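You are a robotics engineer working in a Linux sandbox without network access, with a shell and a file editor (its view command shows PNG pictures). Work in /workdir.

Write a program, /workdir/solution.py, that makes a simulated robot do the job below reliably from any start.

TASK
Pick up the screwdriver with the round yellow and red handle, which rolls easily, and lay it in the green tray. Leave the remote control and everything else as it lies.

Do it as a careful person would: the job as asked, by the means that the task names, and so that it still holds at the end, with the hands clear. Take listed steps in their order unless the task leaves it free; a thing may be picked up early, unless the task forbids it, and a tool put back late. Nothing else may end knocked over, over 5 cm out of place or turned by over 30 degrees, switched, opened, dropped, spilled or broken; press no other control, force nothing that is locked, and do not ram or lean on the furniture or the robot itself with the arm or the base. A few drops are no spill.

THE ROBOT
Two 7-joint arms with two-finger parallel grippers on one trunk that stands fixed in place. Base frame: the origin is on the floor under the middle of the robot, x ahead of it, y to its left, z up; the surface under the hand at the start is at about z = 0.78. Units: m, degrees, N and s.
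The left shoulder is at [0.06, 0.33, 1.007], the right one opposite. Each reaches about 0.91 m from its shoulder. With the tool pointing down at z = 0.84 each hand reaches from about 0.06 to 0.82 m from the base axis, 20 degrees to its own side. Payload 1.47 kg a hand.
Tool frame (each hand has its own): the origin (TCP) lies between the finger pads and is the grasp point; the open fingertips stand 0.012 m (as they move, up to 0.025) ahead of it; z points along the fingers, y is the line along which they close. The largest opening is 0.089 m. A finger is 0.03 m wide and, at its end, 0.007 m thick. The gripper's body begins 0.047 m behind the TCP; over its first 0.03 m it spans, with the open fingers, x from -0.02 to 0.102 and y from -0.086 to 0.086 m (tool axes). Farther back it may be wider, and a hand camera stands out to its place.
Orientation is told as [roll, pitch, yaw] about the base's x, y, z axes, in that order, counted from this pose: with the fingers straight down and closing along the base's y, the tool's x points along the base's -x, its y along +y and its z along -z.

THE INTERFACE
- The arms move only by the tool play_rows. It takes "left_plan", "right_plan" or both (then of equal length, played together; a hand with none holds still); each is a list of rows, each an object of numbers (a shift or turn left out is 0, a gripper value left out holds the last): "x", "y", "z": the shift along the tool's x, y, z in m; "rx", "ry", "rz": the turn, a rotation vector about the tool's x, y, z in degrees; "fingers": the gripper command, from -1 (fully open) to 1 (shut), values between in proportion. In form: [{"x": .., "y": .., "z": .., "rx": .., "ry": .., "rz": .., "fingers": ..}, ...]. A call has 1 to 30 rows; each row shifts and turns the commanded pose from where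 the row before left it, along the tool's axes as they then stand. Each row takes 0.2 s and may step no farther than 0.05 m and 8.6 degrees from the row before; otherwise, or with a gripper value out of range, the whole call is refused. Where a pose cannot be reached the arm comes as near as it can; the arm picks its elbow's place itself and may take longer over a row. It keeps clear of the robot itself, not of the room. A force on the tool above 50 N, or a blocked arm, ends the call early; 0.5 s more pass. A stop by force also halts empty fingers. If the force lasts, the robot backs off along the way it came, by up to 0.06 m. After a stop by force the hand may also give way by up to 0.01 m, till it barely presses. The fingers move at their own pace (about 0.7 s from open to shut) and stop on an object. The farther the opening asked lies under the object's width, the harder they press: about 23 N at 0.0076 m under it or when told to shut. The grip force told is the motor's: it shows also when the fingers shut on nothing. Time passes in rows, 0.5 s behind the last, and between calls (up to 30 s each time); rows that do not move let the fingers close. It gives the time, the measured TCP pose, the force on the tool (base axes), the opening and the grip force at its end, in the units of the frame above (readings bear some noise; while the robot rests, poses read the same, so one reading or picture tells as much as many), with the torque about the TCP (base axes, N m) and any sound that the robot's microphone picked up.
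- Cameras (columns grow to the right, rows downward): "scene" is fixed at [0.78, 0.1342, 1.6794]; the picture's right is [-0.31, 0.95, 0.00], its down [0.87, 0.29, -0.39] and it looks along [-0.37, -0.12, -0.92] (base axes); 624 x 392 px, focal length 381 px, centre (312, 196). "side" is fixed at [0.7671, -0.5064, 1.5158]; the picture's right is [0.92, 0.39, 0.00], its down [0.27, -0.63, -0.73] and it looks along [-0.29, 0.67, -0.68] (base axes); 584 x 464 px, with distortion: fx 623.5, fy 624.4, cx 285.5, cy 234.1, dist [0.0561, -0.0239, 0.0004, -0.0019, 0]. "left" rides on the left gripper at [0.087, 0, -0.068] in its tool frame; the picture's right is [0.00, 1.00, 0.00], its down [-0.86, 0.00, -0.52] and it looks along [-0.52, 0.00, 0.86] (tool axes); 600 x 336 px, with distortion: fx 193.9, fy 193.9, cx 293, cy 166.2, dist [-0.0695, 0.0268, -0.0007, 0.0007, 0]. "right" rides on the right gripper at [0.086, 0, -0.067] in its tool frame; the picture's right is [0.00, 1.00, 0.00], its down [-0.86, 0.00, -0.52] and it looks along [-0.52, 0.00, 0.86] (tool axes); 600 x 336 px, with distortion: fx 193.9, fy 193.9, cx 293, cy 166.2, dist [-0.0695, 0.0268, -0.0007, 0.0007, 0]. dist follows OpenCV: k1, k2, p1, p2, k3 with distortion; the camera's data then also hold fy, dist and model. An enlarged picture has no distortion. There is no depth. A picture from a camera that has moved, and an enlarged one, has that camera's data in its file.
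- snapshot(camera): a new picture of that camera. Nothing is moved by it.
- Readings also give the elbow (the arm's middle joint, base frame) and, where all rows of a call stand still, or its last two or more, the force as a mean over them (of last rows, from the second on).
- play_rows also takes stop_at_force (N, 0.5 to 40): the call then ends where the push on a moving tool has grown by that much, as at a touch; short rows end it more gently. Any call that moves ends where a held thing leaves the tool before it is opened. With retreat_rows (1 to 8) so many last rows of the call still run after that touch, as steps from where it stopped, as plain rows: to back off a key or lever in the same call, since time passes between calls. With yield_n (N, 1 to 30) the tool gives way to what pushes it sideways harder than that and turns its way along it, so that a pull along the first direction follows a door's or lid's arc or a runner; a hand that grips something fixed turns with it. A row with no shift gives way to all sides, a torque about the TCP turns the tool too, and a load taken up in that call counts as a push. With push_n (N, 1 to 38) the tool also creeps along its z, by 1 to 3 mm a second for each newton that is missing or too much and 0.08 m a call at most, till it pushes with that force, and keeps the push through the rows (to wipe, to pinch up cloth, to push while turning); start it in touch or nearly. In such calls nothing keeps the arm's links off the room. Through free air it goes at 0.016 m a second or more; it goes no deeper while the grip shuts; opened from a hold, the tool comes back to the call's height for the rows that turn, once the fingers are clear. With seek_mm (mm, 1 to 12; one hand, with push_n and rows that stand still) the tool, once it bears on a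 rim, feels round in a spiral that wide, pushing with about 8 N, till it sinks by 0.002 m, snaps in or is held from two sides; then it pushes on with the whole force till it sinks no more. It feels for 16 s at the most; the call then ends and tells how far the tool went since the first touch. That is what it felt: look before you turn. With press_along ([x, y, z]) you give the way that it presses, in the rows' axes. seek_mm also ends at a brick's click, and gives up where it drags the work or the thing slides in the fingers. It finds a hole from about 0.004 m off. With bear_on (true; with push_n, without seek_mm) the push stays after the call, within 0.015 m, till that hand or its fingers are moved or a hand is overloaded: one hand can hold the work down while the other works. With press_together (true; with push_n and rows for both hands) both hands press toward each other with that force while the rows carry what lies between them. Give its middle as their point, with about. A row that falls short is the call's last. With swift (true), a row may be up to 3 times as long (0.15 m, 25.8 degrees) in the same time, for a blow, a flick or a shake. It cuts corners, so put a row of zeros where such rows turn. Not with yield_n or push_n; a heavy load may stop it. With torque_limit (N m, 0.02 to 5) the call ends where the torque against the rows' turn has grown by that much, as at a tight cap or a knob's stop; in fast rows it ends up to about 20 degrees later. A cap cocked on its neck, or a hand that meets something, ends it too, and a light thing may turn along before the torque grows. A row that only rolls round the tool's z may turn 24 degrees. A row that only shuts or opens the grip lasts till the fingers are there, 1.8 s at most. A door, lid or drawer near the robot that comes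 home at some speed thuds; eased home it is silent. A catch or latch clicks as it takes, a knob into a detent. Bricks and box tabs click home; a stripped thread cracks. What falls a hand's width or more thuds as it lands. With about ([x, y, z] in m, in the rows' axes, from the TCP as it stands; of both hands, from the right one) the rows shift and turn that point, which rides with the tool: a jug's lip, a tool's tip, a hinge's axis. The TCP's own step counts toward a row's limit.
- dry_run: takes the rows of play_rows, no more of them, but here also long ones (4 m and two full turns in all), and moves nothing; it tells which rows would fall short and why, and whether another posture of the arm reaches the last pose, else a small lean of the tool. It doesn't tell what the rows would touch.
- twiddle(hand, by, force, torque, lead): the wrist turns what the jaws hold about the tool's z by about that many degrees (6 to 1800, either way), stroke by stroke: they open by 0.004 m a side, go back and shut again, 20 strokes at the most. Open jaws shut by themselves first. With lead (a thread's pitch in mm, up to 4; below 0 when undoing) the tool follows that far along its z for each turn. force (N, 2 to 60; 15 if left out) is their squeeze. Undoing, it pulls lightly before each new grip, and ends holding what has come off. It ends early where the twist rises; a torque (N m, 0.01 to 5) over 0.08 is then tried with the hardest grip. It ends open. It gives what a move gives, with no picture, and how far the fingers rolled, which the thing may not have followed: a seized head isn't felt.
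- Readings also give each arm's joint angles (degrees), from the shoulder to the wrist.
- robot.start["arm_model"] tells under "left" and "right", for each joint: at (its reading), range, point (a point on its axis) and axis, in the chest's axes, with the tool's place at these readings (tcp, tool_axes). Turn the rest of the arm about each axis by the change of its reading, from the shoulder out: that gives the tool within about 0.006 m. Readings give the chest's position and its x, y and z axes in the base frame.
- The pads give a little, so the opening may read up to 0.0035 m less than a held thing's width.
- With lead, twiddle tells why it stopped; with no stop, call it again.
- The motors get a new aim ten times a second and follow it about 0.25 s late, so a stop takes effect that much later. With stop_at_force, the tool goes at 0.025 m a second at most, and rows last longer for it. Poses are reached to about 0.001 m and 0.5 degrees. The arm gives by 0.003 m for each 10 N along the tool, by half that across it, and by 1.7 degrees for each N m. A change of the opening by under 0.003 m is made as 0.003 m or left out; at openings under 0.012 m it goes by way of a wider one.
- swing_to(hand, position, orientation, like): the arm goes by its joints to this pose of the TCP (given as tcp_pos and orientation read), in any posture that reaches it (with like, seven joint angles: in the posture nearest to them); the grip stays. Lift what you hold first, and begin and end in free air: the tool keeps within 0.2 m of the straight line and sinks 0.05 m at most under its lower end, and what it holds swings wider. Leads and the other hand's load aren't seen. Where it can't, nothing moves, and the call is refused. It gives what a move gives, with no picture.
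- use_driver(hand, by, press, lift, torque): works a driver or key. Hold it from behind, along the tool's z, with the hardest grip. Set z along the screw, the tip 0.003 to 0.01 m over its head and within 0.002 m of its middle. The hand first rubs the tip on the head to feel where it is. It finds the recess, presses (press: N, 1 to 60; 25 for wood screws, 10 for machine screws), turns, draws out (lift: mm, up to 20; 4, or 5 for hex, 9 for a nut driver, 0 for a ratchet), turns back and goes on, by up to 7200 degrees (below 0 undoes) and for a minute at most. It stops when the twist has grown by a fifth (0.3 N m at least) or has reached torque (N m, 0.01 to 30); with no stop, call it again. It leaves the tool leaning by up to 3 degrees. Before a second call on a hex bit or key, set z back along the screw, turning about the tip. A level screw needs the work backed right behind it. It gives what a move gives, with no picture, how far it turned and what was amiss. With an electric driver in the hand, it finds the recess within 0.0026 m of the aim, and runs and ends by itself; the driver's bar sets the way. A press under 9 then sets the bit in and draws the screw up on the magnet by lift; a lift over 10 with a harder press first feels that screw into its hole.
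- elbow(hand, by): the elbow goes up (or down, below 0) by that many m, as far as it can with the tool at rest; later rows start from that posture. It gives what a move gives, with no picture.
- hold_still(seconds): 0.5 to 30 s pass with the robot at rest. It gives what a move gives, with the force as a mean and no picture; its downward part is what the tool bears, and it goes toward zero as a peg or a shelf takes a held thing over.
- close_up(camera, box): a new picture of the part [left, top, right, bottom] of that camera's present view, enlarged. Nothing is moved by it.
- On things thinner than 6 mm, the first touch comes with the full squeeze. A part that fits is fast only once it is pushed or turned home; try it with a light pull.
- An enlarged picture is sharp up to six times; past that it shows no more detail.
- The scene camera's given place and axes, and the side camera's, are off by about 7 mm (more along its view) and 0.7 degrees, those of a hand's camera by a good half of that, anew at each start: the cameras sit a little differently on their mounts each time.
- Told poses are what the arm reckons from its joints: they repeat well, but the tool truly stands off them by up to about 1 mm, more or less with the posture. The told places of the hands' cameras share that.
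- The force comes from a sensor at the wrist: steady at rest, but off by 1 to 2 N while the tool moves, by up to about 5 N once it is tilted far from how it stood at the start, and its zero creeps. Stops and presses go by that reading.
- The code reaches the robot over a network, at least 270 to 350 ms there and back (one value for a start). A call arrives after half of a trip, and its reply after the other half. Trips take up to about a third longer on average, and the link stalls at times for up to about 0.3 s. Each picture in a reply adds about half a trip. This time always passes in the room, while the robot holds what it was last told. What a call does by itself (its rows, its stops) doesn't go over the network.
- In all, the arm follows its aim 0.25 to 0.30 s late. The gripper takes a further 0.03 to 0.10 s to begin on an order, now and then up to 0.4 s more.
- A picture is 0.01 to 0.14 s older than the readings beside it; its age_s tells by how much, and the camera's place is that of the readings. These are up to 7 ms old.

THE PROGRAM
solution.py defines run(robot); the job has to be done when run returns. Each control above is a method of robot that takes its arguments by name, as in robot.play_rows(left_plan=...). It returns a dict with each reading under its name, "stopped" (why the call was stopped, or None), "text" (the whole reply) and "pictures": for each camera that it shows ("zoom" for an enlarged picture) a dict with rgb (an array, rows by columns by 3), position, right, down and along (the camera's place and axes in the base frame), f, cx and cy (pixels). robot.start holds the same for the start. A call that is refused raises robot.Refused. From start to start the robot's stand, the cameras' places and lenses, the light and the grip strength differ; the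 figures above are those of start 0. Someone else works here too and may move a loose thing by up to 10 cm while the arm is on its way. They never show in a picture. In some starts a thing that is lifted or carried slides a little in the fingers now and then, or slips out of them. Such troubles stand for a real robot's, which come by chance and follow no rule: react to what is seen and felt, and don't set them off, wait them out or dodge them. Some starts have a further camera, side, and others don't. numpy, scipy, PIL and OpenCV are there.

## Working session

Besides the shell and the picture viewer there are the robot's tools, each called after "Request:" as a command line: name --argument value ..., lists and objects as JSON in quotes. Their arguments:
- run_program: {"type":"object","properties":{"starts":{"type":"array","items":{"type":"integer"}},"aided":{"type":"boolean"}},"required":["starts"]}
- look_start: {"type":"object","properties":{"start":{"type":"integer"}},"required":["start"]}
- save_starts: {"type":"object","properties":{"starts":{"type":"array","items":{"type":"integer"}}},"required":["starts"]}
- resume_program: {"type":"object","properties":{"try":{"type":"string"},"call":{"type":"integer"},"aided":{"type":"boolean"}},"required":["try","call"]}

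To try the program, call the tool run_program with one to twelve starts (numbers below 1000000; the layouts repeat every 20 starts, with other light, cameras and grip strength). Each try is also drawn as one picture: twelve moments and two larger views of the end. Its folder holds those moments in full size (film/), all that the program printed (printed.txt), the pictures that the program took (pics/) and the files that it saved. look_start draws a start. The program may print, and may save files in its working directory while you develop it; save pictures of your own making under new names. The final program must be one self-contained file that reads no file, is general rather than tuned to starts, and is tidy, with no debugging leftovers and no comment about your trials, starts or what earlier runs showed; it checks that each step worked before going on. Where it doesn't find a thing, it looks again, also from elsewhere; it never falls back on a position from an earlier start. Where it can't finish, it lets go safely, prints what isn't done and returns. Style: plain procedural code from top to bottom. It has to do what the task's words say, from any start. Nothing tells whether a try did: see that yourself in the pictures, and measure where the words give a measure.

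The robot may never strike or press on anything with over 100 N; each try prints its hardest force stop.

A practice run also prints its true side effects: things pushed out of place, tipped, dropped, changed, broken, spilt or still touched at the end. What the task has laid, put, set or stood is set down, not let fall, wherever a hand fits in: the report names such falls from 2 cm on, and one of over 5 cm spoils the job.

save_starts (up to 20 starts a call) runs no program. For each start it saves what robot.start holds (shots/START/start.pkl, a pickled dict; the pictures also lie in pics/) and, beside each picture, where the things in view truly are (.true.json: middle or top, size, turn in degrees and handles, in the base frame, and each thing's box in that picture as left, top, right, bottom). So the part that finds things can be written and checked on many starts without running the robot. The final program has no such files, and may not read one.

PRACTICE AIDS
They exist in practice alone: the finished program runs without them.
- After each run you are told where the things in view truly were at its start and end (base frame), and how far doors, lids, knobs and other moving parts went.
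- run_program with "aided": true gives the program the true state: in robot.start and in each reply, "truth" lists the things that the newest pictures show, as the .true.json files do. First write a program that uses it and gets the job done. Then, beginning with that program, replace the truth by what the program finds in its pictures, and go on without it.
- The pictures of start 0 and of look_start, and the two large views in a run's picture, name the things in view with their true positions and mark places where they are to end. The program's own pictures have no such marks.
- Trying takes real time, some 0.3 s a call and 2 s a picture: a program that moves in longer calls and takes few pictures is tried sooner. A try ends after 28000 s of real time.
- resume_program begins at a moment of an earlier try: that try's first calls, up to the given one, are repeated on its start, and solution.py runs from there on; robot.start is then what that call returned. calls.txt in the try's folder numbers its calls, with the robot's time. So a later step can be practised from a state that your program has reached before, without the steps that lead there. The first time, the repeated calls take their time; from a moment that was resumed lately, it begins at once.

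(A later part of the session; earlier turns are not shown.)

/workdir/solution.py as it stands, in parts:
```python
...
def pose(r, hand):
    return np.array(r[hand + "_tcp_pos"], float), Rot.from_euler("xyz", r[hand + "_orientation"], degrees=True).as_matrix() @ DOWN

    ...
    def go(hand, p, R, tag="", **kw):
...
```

```bash
cd /workdir; cat > dev/main.py <<'E'
"""Picks up the yellow and red screwdriver and lays it in the green tray."""
import cv2
import numpy as np
from scipy.optimize import least_squares
from scipy.spatial.transform import Rotation

UP = np.array([0.0, 0.0, 1.0])
TABLE = 0.78

# The arms: which side each is on, and the wrist's place relative to the TCP and the shoulder.
SIDE = {"left": 1, "right": -1}
FINGERS_DOWN = np.diag([-1.0, 1.0, -1.0])
WRIST_BEHIND, WRIST_ASIDE, WRIST_REACH = 0.247, 0.076, 0.642

# The fingers: their size, and how far their tips stand ahead of the TCP at each opening.
FULL_OPENING, FINGER_WIDTH, FINGER_THICKNESS = 0.089, 0.031, 0.007
TIPS_AHEAD = ([0.011, 0.022, 0.033, 0.045, 0.067, 0.089], [0.0253, 0.0252, 0.0247, 0.0235, 0.0196, 0.0125])

# The screwdriver, measured from the handle's middle toward the blade, and the tray.
HANDLE_LENGTH, HANDLE_RADIUS, HANDLE_ROUNDING = 0.0895, 0.0105, 0.0073
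HANDLE_PROFILE = ([-0.037, -0.025, -0.008, 0.005, 0.030, 0.036], [0.0098, 0.0102, 0.0104, 0.0100, 0.0097, 0.0106])
BALANCE_POINT, BLADE_END = 0.012, 0.104
TRAY_FLOOR, TRAY_RIM = TABLE + 0.003, TABLE + 0.04

GRASP_OPENING = 0.038
TIP_CLEARANCE = 0.0035
VIEW_HEIGHT = TABLE + 0.11
TRAVEL_HEIGHT = TABLE + 0.18


# ---------------------------------------------------------------- geometry

def unit(vector):
    return vector / np.linalg.norm(vector, axis=-1, keepdims=True)


def turn(rotation_vector):
    return Rotation.from_rotvec(rotation_vector).as_matrix()


def heading(yaw, pitch=0.0):
    return np.array([np.cos(yaw) * np.cos(pitch), np.sin(yaw) * np.cos(pitch), np.sin(pitch)])


def turn_between(one, other):
    return Rotation.align_vectors([other], [one])[0].as_matrix()


def camera_axes(pic):
    return np.array([pic["right"], pic["down"], pic["along"]])


def lens(pic):
    matrix = np.array([[pic["f"], 0, pic["cx"] - 0.5], [0, pic.get("fy", pic["f"]), pic["cy"] - 0.5], [0, 0, 1]])
    return matrix, np.array(pic.get("dist", np.zeros(5)), float)


def rays(pic, pixels):
    flat = cv2.undistortPoints(np.array(pixels, float).reshape(-1, 1, 2), *lens(pic)).reshape(-1, 2)
    return unit(np.c_[flat, np.ones(len(flat))] @ camera_axes(pic))


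def on_level(pic, pixels, z):
    way = rays(pic, pixels)
    return pic["position"] + way * (z - pic["position"][2]) / np.minimum(way[:, 2:], -1e-3)


def project(pic, points):
    local = (np.reshape(points, (-1, 3)) - pic["position"]) @ camera_axes(pic).T
    x, y = (local[:, :2] / np.maximum(local[:, 2:], 1e-3)).T
    matrix, (k1, k2, p1, p2, k3) = lens(pic)
    r2 = np.minimum(x * x + y * y, 4.0)
    gain = 1 + r2 * (k1 + r2 * (k2 + r2 * k3))
    bent = np.c_[x * gain + 2 * p1 * x * y + p2 * (r2 + 2 * x * x), y * gain + 2 * p2 * x * y + p1 * (r2 + 2 * y * y)]
    return bent * matrix.diagonal()[:2] + matrix[:2, 2]


# ---------------------------------------------------------------- reading pictures

def colours(pic):
    hsv = cv2.cvtColor(cv2.GaussianBlur(pic["rgb"], (0, 0), 0.7), cv2.COLOR_RGB2HSV_FULL).astype(float)
    hue, saturation, lit = (hsv[..., 0] * 360 / 256 + 60) % 360 - 60, hsv[..., 1], hsv[..., 2] > 25
    warm = lit & (hue > -25) & (hue < 78) & (saturation > 135)
    green = lit & (hue > 92) & (hue < 175) & (saturation > 42)
    return {"red": warm & (hue < 17), "yellow": warm & (hue > 29), "warm": warm, "green": green}


def blobs(mask, least):
    """The mask's connected parts of at least so many pixels, largest first."""
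    _, labels, stats, _ = cv2.connectedComponentsWithStats(mask.astype(np.uint8))
    return [labels == i for i in np.argsort(-stats[1:, 4]) + 1 if stats[i, 4] >= least]


def grow(mask, by):
    return cv2.dilate(mask.astype(np.uint8), np.ones((2 * by + 1, 2 * by + 1), np.uint8)) > 0


def pixels_of(mask):
    return np.argwhere(mask)[:, ::-1]


def shows(pic, mask, points):
    """For each point in the room, whether it falls on the mask."""
    u, v = np.round(project(pic, points)).astype(int).T + 1
    framed = np.pad(mask, 1)
    return framed[np.clip(v, 0, framed.shape[0] - 1), np.clip(u, 0, framed.shape[1] - 1)]


def sharp_outline(pic, mask):
    """Points on the mask's outline, each moved across it to where the warm colour fades fastest."""
    ring = max(cv2.findContours(mask.astype(np.uint8), cv2.RETR_EXTERNAL, cv2.CHAIN_APPROX_NONE)[0], key=len)[:, 0]
    outward = unit((np.roll(ring, -4, 0) - np.roll(ring, 4, 0))[:, ::-1] * [-1, 1] + 1e-6)
    steps = np.arange(-2.5, 4.6, 0.25)
    spots = (ring[:, None] + steps[:, None] * outward[:, None]).astype(np.float32)
    warmth = cv2.GaussianBlur(pic["rgb"][..., 0].astype(np.float32) - pic["rgb"][..., 2], (0, 0), 0.7)
    across = cv2.remap(warmth, spots[..., 0], spots[..., 1], cv2.INTER_CUBIC)
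    points = ring + steps[2:-2][(across[:, :-4] - across[:, 4:]).argmax(1)][:, None] * outward
    in_frame = ((ring > 4) & (ring < np.array(mask.shape[::-1]) - 5)).all(1)
    return points[in_frame][::max(1, len(ring) // 150)]


def spot_handle(pic, z):
    """The red and the yellow patch that together look most like the handle lying at height z."""
    found = colours(pic)
    least = (0.008 * pic["f"] / (pic["position"][2] - z)) ** 2
    bodies = blobs(found["yellow"], least)
    best, best_misfit = None, 0.6
    for cap in blobs(found["red"], least):
        beside = grow(cap, 3)
        for body in (body for body in bodies if (body & beside).any()):
            back, front = (on_level(pic, pixels_of(part), z) for part in (cap, body))
            axis = unit(front.mean(0) - back.mean(0))
            sizes = [np.ptp(np.percentile(part @ way, [2, 98]))
                     for way in (axis, np.cross(UP, axis)) for part in (back, front)]
            ratios = np.log(np.maximum(sizes, 1e-4) / [0.038, 0.048, 0.02, 0.02])
            misfit = np.abs(ratios - ratios.mean()).max() + 0.7 * abs(ratios.mean())
            if misfit < best_misfit:
                mask = cap | body | (found["warm"] & beside & grow(body, 3))
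                best, best_misfit = (np.vstack([back, front]).mean(0), axis, mask), misfit
    if best is None:
        return None
    middle, axis, mask = best
    outline = sharp_outline(pic, mask)
    if len(outline) < 20:
        return None
    spots = on_level(pic, outline, z) - middle
    off_shaft = (spots @ axis < 0.02) | (np.abs(spots @ np.cross(UP, axis)) > 0.0065)
    return {"middle": middle, "axis": axis, "eye": pic["position"], "rays": rays(pic, outline[off_shaft])}


def outline_gaps(view, middle, axis):
    """By how much each ray of a view's outline misses the surface of a handle in this pose."""
    way, eye = view["rays"], view["eye"] - middle
    slant, core = way @ axis, HANDLE_LENGTH / 2 - HANDLE_ROUNDING
    nearest = np.clip((eye @ axis - slant * (way @ eye)) / np.maximum(1 - slant ** 2, 1e-3), -core, core)
    depths = (nearest * slant - way @ eye)[:, None] + np.linspace(-0.005, 0.005, 11)
    points = eye + depths[..., None] * way[:, None]
    along = points @ axis
    radial = np.linalg.norm(points - along[..., None] * axis, axis=-1)
    past_end, past_side = np.abs(along) - core, radial - np.interp(along, *HANDLE_PROFILE) + HANDLE_ROUNDING
    gaps = np.hypot(past_end.clip(0), past_side.clip(0)) + np.maximum(past_end, past_side).clip(None, 0)
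    return (gaps.min(1) - HANDLE_ROUNDING) * np.linalg.norm(view["eye"] - view["middle"]) / np.linalg.norm(eye)


def fit_handle(views):
    """The handle's pose that explains all outlines, or None where the views disagree."""
    def gaps(x):
        return [outline_gaps(view, x[:3], heading(*x[3:])) for view in views]

    x = np.r_[views[-1]["middle"], np.arctan2(views[-1]["axis"][1], views[-1]["axis"][0]), 0.0]
    for loss, scale in (("soft_l1", 0.002), ("cauchy", 0.0005)):
        x = least_squares(lambda x: np.concatenate(gaps(x)), x, loss=loss, f_scale=scale,
                          x_scale=[0.01, 0.01, 0.01, 0.2, 0.2], max_nfev=40).x
    worst = max(np.percentile(np.abs(gap), 75) for gap in gaps(x))
    if worst > 0.0009 or x[2] < TABLE + HANDLE_RADIUS - 0.004:
        return None
    return {"middle": x[:3], "axis": heading(*x[3:]), "worst": worst}


def fingertip_pixel(pic, expected):
    """The middle of a dark fingertip's upper edge in front of the green tray, near the expected pixel."""
    mm = pic["f"] / 115
    left, top = np.maximum(expected - 16 * mm, 0).astype(int)
    rgb = pic["rgb"][top:top + int(32 * mm), left:left + int(32 * mm)].astype(np.float32)
    green = cv2.GaussianBlur(rgb[..., 1] - (rgb[..., 0] + rgb[..., 2]) / 2, (0, 0), 0.6)
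    ground, dark = np.median(green[:5]), np.percentile(green, 4)
    fine = cv2.resize(green, None, fx=4, fy=4, interpolation=cv2.INTER_LINEAR)
    fingers = blobs(fine < (ground + dark) / 2, (4 * 6 * mm) ** 2)
    if ground - dark < 12 or not fingers or fingers[0][0].any():
        return None
    edge = np.argmax(fingers[0].sum(1) > 4 * 2.5 * mm)
    column = pixels_of(fingers[0][:edge + int(4 * 0.6 * mm)])[:, 0].mean()
    return np.array([left + (column + 0.5) / 4 - 0.5, top + edge / 4 - 0.5])


# ---------------------------------------------------------------- moving

def tool_pose(rig, hand):
    angles = Rotation.from_euler("xyz", rig["now"][hand + "_orientation"], degrees=True)
    return np.array(rig["now"][hand + "_tcp_pos"], float), angles.as_matrix() @ FINGERS_DOWN


def shoulder(rig, hand):
    start = rig["robot"].start
    return start["chest position"] + np.array(start["arm_model"][hand]["point"][0]) @ np.array(start["chest axes"])


def pointing_down(yaw):
    return turn(yaw * UP) @ FINGERS_DOWN


def tool_yaw(hand, axes):
    """The tool's yaw, counted the way round in which this hand's wrist has room to turn."""
    yaw = np.arctan2(-axes[0, 1], axes[1, 1])
    return SIDE[hand] * ((SIDE[hand] * yaw + np.pi / 3) % (2 * np.pi) - np.pi / 3)


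def lean_to_reach(rig, hand, position):
    """The least outward lean of the tool with which the arm reaches there, as a rotation vector."""
    way = position - shoulder(rig, hand)
    out = unit(way * [1, 1, 0])
    for angle in np.radians(np.arange(0, 35, 0.5)):
        wrist = (way + WRIST_BEHIND * (np.cos(angle) * UP - np.sin(angle) * out)
                 - WRIST_ASIDE * (np.cos(angle) * out + np.sin(angle) * UP))
        if np.linalg.norm(wrist) <= WRIST_REACH:
            break
    return angle * np.cross(out, UP)


def move(rig, hand, position, axes=None, step=0.035, touch=None):
    """Goes straight to a pose; with touch (N) it stops at a contact. Tells whether it got there."""
    here, present = tool_pose(rig, hand)
    ends = [present, present if axes is None else axes]
    yaws = np.array([tool_yaw(hand, end) for end in ends])
    leans = np.array([Rotation.from_matrix(end @ pointing_down(yaw).T).as_rotvec() for end, yaw in zip(ends, yaws)])
    swing = np.degrees(np.ptp(yaws) + np.linalg.norm(leans[1] - leans[0]))
    count = int(max(np.linalg.norm(position - here) / step, swing / 7)) + 1
    rows = []
    for share in np.linspace(0, 1, count + 1)[1:]:
        following = turn([1 - share, share] @ leans) @ pointing_down([1 - share, share] @ yaws)
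        shift = present.T @ (position - here) / count
        rotation = Rotation.from_matrix(present.T @ following).as_rotvec(degrees=True)
        rows.append(dict(zip(("x", "y", "z", "rx", "ry", "rz"), np.r_[shift, rotation].tolist())))
        present = following
    options = {"stop_at_force": touch} if touch else {}
    for first in range(0, count, 30):
        rig["now"] = rig["robot"].play_rows(**{hand + "_plan": rows[first:first + 30]}, **options)
        if rig["now"]["stopped"]:
            return False
    return np.linalg.norm(tool_pose(rig, hand)[0] - position) < 0.005


def reach(rig, hand, position, axes):
    return move(rig, hand, position, turn(lean_to_reach(rig, hand, position)) @ axes)


def rise(rig, hand, height):
    """Draws the fingers straight back from whatever is between them, then goes up to the height."""
    here, axes = tool_pose(rig, hand)
    if here[2] < VIEW_HEIGHT - 0.02:
        move(rig, hand, here - 0.035 * axes[:, 2], step=0.01)
    if here[2] < height - 0.005:
        reach(rig, hand, np.r_[tool_pose(rig, hand)[0][:2], height], pointing_down(tool_yaw(hand, axes)))


def park(rig, hand):
    rise(rig, hand, TRAVEL_HEIGHT)
    spot = np.array([0.38, 0.33 * SIDE[hand], TABLE + 0.28])
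    return np.linalg.norm(tool_pose(rig, hand)[0] - spot) < 0.01 or move(rig, hand, spot, FINGERS_DOWN)


def set_opening(rig, hand, opening):
    rig["now"] = rig["robot"].play_rows(**{hand + "_plan": [{"fingers": 1 - 2 * opening / FULL_OPENING}]})


def holds(rig, hand):
    return 0.014 < rig["now"][hand + "_width"] < 0.026 and rig["now"][hand + "_grasp_force"] > 5


# ---------------------------------------------------------------- looking

def corrected(rig, camera, pic):
    return dict(pic, position=pic["position"] + rig["camera_shift"].get(camera, np.zeros(3)) @ camera_axes(pic))


def look(rig, camera):
    return corrected(rig, camera, rig["robot"].snapshot(camera=camera)["pictures"][camera])


def look_closer(rig, camera, pic, points, margin):
    """An enlarged picture of the points and what lies within the margin (m) round them."""
    pixels = project(pic, points)
    border = margin * pic["f"] / np.linalg.norm(np.mean(points, 0) - pic["position"])
    size = np.array(pic["rgb"].shape[1::-1])
    corner = np.clip(pixels.min(0) - border, 0, size - 20)
    box = np.r_[corner, np.clip(pixels.max(0) + border, corner + 20, size)]
    return corrected(rig, camera, rig["robot"].close_up(camera=camera, box=box.astype(int).tolist())["pictures"]["zoom"])


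def cameras(rig, first):
    return sorted(rig["robot"].start["pictures"], key=lambda camera: (camera not in first, camera in SIDE))


def see_handle(rig, camera, z=TABLE + 0.02):
    pic = look(rig, camera)
    rough = spot_handle(pic, z)
    if rough is None:
        return None
    ends = rough["middle"] + np.outer([-0.5, 0.5], rough["axis"]) * HANDLE_LENGTH
    return spot_handle(look_closer(rig, camera, pic, ends, 0.025), z)


def find_handle(rig, first=()):
    for camera in cameras(rig, first):
        handle = see_handle(rig, camera)
        if handle:
            return handle
    return None


def find_tray(rig, first=()):
    """The tray's middle, long axis and size, from the ground that the cameras show covered in green."""
    cell = 0.004
    x, y = np.meshgrid(np.arange(0.1, 1.0, cell), np.arange(-0.6, 0.6, cell))
    covered, tray = np.zeros(x.shape, bool), None
    for camera in cameras(rig, first):
        pic = look(rig, camera)
        green = colours(pic)["green"]
        levels = [shows(pic, green, np.stack([x, y, np.full_like(x, z)], -1)) for z in (TRAY_FLOOR, TRAY_RIM)]
        covered |= grow(~grow(~np.all(levels, 0).reshape(x.shape), 2), 2)
        for patch in blobs(covered, 0.012 / cell ** 2)[:1]:
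            middle, size, angle = cv2.minAreaRect(np.c_[x[patch], y[patch]].astype(np.float32))
            axis = heading(np.radians(angle + 90 * (size[1] > size[0])))
            tray = {"middle": np.r_[middle, TRAY_FLOOR], "axis": axis, "length": max(size), "width": min(size)}
            if patch.sum() * cell ** 2 > 0.042:
                return tray
    return tray if tray and tray["length"] > 0.19 and tray["width"] > 0.1 else None


def search(rig, find, first=()):
    """Looks with every camera, then with the arms out of the way, then with each hand over the bench."""
    found = find(rig, first)
    if not found:
        for hand in SIDE:
            park(rig, hand)
        found = find(rig)
    for hand in SIDE:
        for x, y in ((0.42, 0.05), (0.58, 0.08), (0.6, 0.3)):
            if not found:
                reach(rig, hand, np.array([x, y * SIDE[hand], TRAVEL_HEIGHT + 0.04]), pointing_down(SIDE[hand] * np.pi / 2))
                found = find(rig, [hand])
                if found or y > 0.2:
                    park(rig, hand)
    return found


def calibrate_camera(rig, hand, tray):
    """Finds how the hand's camera sits on its mount, from where it sees the fingertips over the tray."""
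    axes = across_to(hand, tray["axis"])
    spot = tray["middle"] + 0.06 * axes[:, 0]
    set_opening(rig, hand, 0.062)
    if not all(reach(rig, hand, np.r_[spot[:2], z], axes) for z in (TRAVEL_HEIGHT, VIEW_HEIGHT)):
        return False
    tcp, axes = tool_pose(rig, hand)
    opening = rig["now"][hand + "_width"]
    ahead = np.interp(opening, *TIPS_AHEAD) - 0.0014
    tips = tcp + np.array([[FINGER_WIDTH / 2, side * (opening / 2 + 0.0047), ahead] for side in (-1, 1)]) @ axes.T
    pic = look_closer(rig, hand, look(rig, hand), tips, 0.022)
    pixels = [fingertip_pixel(pic, expected) for expected in project(pic, tips)]
    if any(pixel is None for pixel in pixels):
        return False
    across = np.array([np.eye(3) - np.outer(way, way) for way in rays(pic, pixels)])
    eye = np.linalg.solve(across.sum(0), across[0] @ tips[0] + across[1] @ tips[1])
    if np.linalg.norm(across[0] @ (eye - tips[0])) > 0.0006 or np.linalg.norm(eye - pic["position"]) > 0.016:
        return False
    rig["camera_shift"][hand] = camera_axes(pic) @ (eye - pic["position"])
    return True


# ---------------------------------------------------------------- the job's steps

def across_to(hand, axis, near=None):
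    """Tool axes with the fingers down and closing across the axis, at the yaw nearest to the one given."""
    near = SIDE[hand] * np.radians(105) if near is None else near
    yaw = near + (np.arctan2(axis[1], axis[0]) - near + np.pi / 2) % np.pi - np.pi / 2
    return pointing_down(yaw)


def choose_hand(rig, handle, present):
    """The hand nearer to the handle, unless the present one reaches it as well."""
    above = handle["middle"] + 0.05 * UP
    if present and np.linalg.norm(lean_to_reach(rig, present, above)) < np.radians(3):
        return present
    return min(SIDE, key=lambda hand: np.linalg.norm(above - shoulder(rig, hand)))


def view_handle(rig, hand, rough):
    """Two views of the handle from side by side, or None where it isn't where it was thought to be."""
    axes = across_to(hand, rough["axis"])
    inward = axes[:, 1] * np.sign(axes[:, 1] @ (shoulder(rig, hand) - rough["middle"]))
    views = []
    for aside in (0.05, 0.0):
        spot = np.r_[(rough["middle"] - 0.04 * axes[:, 0] + aside * inward)[:2], VIEW_HEIGHT]
        view = reach(rig, hand, spot, axes) and see_handle(rig, hand)
        if not view or np.linalg.norm(view["middle"] - rough["middle"]) > 0.035:
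            return None
        views.append(view)
        rough = view
    return views


def grasp_pose(rig, hand, handle, along):
    """The pose in which the fingers reach round the handle but stay above what it lies on."""
    axis = handle["axis"]
    point = handle["middle"] + along * axis
    level = across_to(hand, axis, tool_yaw(hand, tool_pose(rig, hand)[1]))
    aligned = turn_between(unit(axis * [1, 1, 0]), axis) @ level
    tilt = Rotation.from_matrix(aligned @ level.T).as_rotvec()
    lean = lean_to_reach(rig, hand, point + 0.05 * UP)
    if lean.any():
        tilt += unit(lean) * max(0.0, np.linalg.norm(lean) - tilt @ unit(lean))
    axes = turn(tilt) @ level
    down = axes.T @ aligned[:, 2]
    corner = abs(down[0]) * FINGER_WIDTH / 2 + abs(down[1]) * (GRASP_OPENING / 2 + FINGER_THICKNESS)
    past_axis = max((HANDLE_RADIUS - TIP_CLEARANCE - corner) / down[2], 0.0025)
    return point + (past_axis - max(TIPS_AHEAD[1])) * axes[:, 2], axes


def pick_up(rig, hand, rough, along):
    """Measures the handle from above and grips it. Gives its pose, or None with the hand left empty."""
    set_opening(rig, hand, GRASP_OPENING)
    views = view_handle(rig, hand, rough)
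    handle = views and fit_handle(views)
    if not handle:
        return None
    position, axes = grasp_pose(rig, hand, handle, along)
    view = move(rig, hand, position - 0.032 * axes[:, 2], axes, step=0.02) and see_handle(rig, hand, handle["middle"][2])
    first, handle = handle, view and fit_handle(views + [view])
    if not handle or np.linalg.norm(handle["middle"] - first["middle"]) > 0.003:
        return None
    position, axes = grasp_pose(rig, hand, handle, along)
    if not (move(rig, hand, position - 0.007 * axes[:, 2], axes, step=0.004, touch=2.5)
            and move(rig, hand, position, axes, step=0.0015, touch=2.5)):
        return None
    pic = look(rig, hand)
    spine = handle["middle"] + np.outer(np.linspace(-0.04, 0.04, 20), handle["axis"])
    if shows(pic, colours(pic)["warm"], spine).mean() < 0.7:
        return None
    set_opening(rig, hand, 0.0)
    if not holds(rig, hand):
        set_opening(rig, hand, GRASP_OPENING)
        return None
    return handle


def set_down(rig, hand, position):
    """Lowers the held screwdriver till it lies on something at about the position's height, and lets go."""
    move(rig, hand, position + 0.01 * UP, step=0.005, touch=3)
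    if holds(rig, hand):
        move(rig, hand, position - 0.005 * UP, step=0.002, touch=4)
    laid = holds(rig, hand) and tool_pose(rig, hand)[0][2] < position[2] + 0.018
    return laid


def lay_in_tray(rig, hand, handle, tray):
    """Lifts the gripped screwdriver just over the tray's rim and lowers it. Tells whether it lies there."""
    tcp, axes = tool_pose(rig, hand)
    centre = axes.T @ (handle["middle"] + (BLADE_END - HANDLE_LENGTH / 2) / 2 * handle["axis"] - tcp)
    lying = axes.T @ handle["axis"]
    height = max(TRAY_RIM + HANDLE_RADIUS + 0.012, handle["middle"][2] + 0.025)
    if not move(rig, hand, tcp - (height - handle["middle"][2]) * axes[:, 2], step=0.012):
        return False
    for _ in range(4):
        direction = axes @ lying
        axes = turn_between(direction, tray["axis"] * np.sign(tray["axis"] @ direction)) @ axes
        position = tray["middle"] + HANDLE_RADIUS * UP - axes @ centre
        above = position + (height - TRAY_FLOOR - HANDLE_RADIUS) * UP
        if not (holds(rig, hand) and move(rig, hand, above, axes, step=0.025) and holds(rig, hand)):
            return False
        aimed, tray = tray, find_tray(rig, SIDE)
        if not tray:
            return False
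        if np.linalg.norm(tray["middle"] - aimed["middle"]) < 0.025 and abs(tray["axis"] @ aimed["axis"]) > 0.9:
            return set_down(rig, hand, position)
    return False


def lies_in_tray(handle, tray):
    ends = handle["middle"] + np.outer([-HANDLE_LENGTH / 2, BLADE_END], handle["axis"]) - tray["middle"]
    return (np.abs(ends @ tray["axis"]).max() < tray["length"] / 2
            and np.abs(ends @ np.cross(UP, tray["axis"])).max() < tray["width"] / 2)


def run(robot):
    rig = {"robot": robot, "now": robot.start, "camera_shift": {}}
    hand, laid = None, False
    for _ in range(8):
        handle = search(rig, find_handle, [hand])
        tray = handle and search(rig, find_tray)
        if not tray:
            print("Not done: the", "tray" if handle else "screwdriver", "was not found.")
            break
        if laid and lies_in_tray(handle, tray):
            park(rig, hand)
            print("The screwdriver lies in the tray.")
            return
        laid = False
        hand = choose_hand(rig, handle, hand)
        park(rig, "left" if hand == "right" else "right")
        if hand not in rig["camera_shift"] and not calibrate_camera(rig, hand, tray):
            continue
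        handle = pick_up(rig, hand, handle, BALANCE_POINT)
        if handle:
            laid = lay_in_tray(rig, hand, handle, tray)
            set_opening(rig, hand, GRASP_OPENING)
        rise(rig, hand, TRAVEL_HEIGHT)
E
cat > dev/shim.py <<'E'


# ---- development wrapper
import pickle, time, traceback
_run = run
def run(robot):
    log = [("start", {}, robot.start)]
    truth = {}
    def note(r):
        for t in r.get("truth", []):
            if "size" in t and "centre" in t:
                old = truth.get(t["name"])
                if old and (np.abs(np.subtract(old["centre"], t["centre"])).max() > 0.0025 or abs(old["yaw"] - t["yaw"]) > 1 or abs(old["tilt"] - t["tilt"]) > 1):
                    if "screwdriver" not in t["name"] or not state["held"]:
                        print("  T", t["name"][-11:], t["centre"], t["yaw"], t["tilt"])
                truth[t["name"]] = t
    state = {"held": False}
    note(robot.start)
    class Shim:
        start = robot.start
        Refused = robot.Refused
        def __getattr__(self, name):
            def call(**kw):
                r = getattr(robot, name)(**kw)
                log.append((name, kw, r))
                if "left_width" in r:
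                    state["held"] = any(r[h + "_grasp_force"] > 5 and r[h + "_width"] > 0.005 for h in SIDE)
                    if r["stopped"] and "changed by as much" not in r["stopped"]: print("  stop", len(log) - 1, r["stopped"][:150])
                    for l in r["text"].split("\n"):
                        if "sound" in l or "heard" in l: print("  ", len(log) - 1, l[:100])
                note(r)
                return r
            return call
    g = globals()
    def wrap(name, show):
        f = g[name]
        def w(*a, **k):
            out = f(*a, **k)
            log.append(("fn:" + name, {}, {"out": out if not isinstance(out, list) else None}))
            s = show(out, a)
            if s: print(name, s)
            return out
        g[name] = w
    def hs(o, a):
        if not o: return "None"
        s = "%s pitch %.1f" % (np.round(o["middle"], 4), np.degrees(np.arcsin(o["axis"][2])))
        t = truth.get("yellow and red screwdriver")
        if t:
            s += " err %s" % np.round(1000 * (o["middle"] + 0.0293 * o["axis"] - t["centre"]), 1)
        return s + " w %.2f" % (1000 * o.get("worst", 0))
    saved = dict(g)
    wrap("fit_handle", hs)
    wrap("find_handle", lambda o, a: None if o else "None")
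    wrap("view_handle", lambda o, a: None if o else "None")
    wrap("find_tray", lambda o, a: "None" if not o else "%s %.2f %.2f" % (np.round(o["middle"][:2], 3), o["length"], o["width"]))
    wrap("calibrate_camera", lambda o, a: "%s %s" % (a[1], np.round(1000 * a[0]["camera_shift"].get(a[1], np.nan), 1)))
    wrap("pick_up", lambda o, a: "%s z %s w %s" % (bool(o), a[0]["now"][a[1] + "_tcp_pos"][2], a[0]["now"][a[1] + "_width"]))
    wrap("lay_in_tray", lambda o, a: "%s %s w %s" % (o, a[0]["now"][a[1] + "_tcp_pos"], a[0]["now"][a[1] + "_width"]))
    try:
        _run(Shim())
    finally:
        g.update(saved)
        pickle.dump(log, open("log.pkl", "wb"))
E
cat dev/main.py dev/shim.py > solution.py
cat > dev/t5.py <<'E'
import sys,json,pickle,time; sys.path.insert(0,'dev')
from main import *
import glob
np.set_printoptions(precision=1,suppress=True,linewidth=200)
class Fake:
    def __init__(s,st): s.start=st
    def snapshot(s,camera): s.n+=1; return {'pictures':{camera:s.start['pictures'][camera]}}
for d in sorted(glob.glob('shots/*'),key=lambda s:int(s[6:])):
    st=pickle.load(open(d+'/start.pkl','rb')); th={}
    for f in glob.glob(d+'/pics/*.true.json'):
        th.update({t['name']:t for t in json.load(open(f))['things'] if 'centre' in t})
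    t=th['yellow and red screwdriver']; mid=np.array(t['centre'])+0.0293*heading(np.radians(t['yaw']))
    line=d[6:]+' '
    for cam,p in st['pictures'].items():
        v=spot_handle(p,0.8)
        line+=f"{cam[:2]} {'-' if v is None else (v['middle']-mid)[:2]*1000} "
    rb=Fake(st); rb.n=0; t0=time.time()
    tr=find_tray({'robot':rb,'camera_shift':{}})
    print(line,'| tray',rb.n,(tr['middle'][:2]-th['ready tray']['centre'][:2])*1000 if 'ready tray' in th else tr['middle']*100,round(tr['length'],3),round(tr['width'],3),tr['axis'][:2],round(time.time()-t0,2))
E
python3 dev/t5.py
```

```text
0 sc [-4.7 -2.4] ri - le [11.3 -3.6] si [-5.7  2. ]  | tray 1 [-4. -8.] 0.264 0.2 [0. 1.] 0.01
1 sc [1.8 6.3] ri - le [10.1 -9.8] si [ 0.3 -9.1]  | tray 1 [-0.  4.] 0.26 0.2 [0. 1.] 0.01
2 sc [ 9.8 -2.4] ri [11.3  5.8] le [8.2 3.6] si [-7.9  1.9]  | tray 1 [10. -8.] 0.26 0.2 [0. 1.] 0.01
3 sc [ 9.8 24.4] ri - le - si [-3.2 -4.5]  | tray 1 [ 8. 22.] 0.26 0.2 [0. 1.] 0.01
4 sc [-0.7  1.1] ri - le - si [-11.9   7.4]  | tray 1 [-4. -0.] 0.26 0.2 [0. 1.] 0.01
5 sc [ 0.5 -1.5] ri - le - si [-6.9  2.7]  | tray 1 [ 2. -6.] 0.256 0.2 [0. 1.] 0.01
6 sc [-2.4 15.7] ri - le - si [-1.6  9.3]  | tray 1 [-2. 14.] 0.26 0.196 [0. 1.] 0.01
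7 sc [-0.8 -4.6] ri - le - si [-0.1 -2.3]  | tray 1 [-0. -4.] 0.26 0.2 [0. 1.] 0.01
8 sc [-19.7  16.6] ri - le [11.2 -1.4] si [-3.2  3. ]  | tray 1 [-18.  16.] 0.26 0.2 [0. 1.] 0.01
9 sc [ 2.1 -0.8] ri - le [5.4 0.4] si [-6.3 -5.8]  | tray 1 [-2. -4.] 0.264 0.204 [0. 1.] 0.02
10 sc [-13.6  -4.2] ri - le [ 13.2 -21.3] si [-1.5 16.1]  | tray 1 [-14.  -4.] 0.26 0.204 [0. 1.] 0.01
11 sc [15.2 -8.5] ri - le - si [-11.1   8.8]  | tray 1 [ 10. -12.] 0.26 0.2 [0. 1.] 0.01
12 sc [-4.7  2.8] ri - le - si [-5.4  4.7]  | tray 1 [-8. -0.] 0.26 0.2 [0. 1.] 0.01
13 sc [-5.9  5.5] ri - le - si [-7.8  5.9]  | tray 1 [-4.  4.] 0.26 0.196 [0. 1.] 0.01
14 sc [9.  6.8] ri - le [20.1 10.9] si [-1.2  8.5]  | tray 1 [4. 4.] 0.26 0.2 [0. 1.] 0.01
15 sc [4.7 4.3] ri - le [ 10.1 -11.7] si [-5.   4.6]  | tray 1 [ 6. -0.] 0.26 0.2 [0. 1.] 0.01
16 sc [-4.1 -6.5] ri - le - si [-5.8  9.3]  | tray 1 [-8. -8.] 0.26 0.2 [0. 1.] 0.01
17 sc [9.9 1.6] ri [7.4 2.9] le [ 15.5 -10.3] si [-3.5  4.6]  | tray 1 [38.2 -5.4 78.3] 0.26 0.196 [0. 1.] 0.01
18 sc [-11.4  -7.7] ri - le - si [-8.2 15.2]  | tray 1 [-12. -12.] 0.26 0.2 [0. 1.] 0.01
19 sc [13.8 -0.9] ri - le - si [-16.   12.3]  | tray 1 [ 7.4 -1.8] 0.264 0.202 [0. 1.] 0.01
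```

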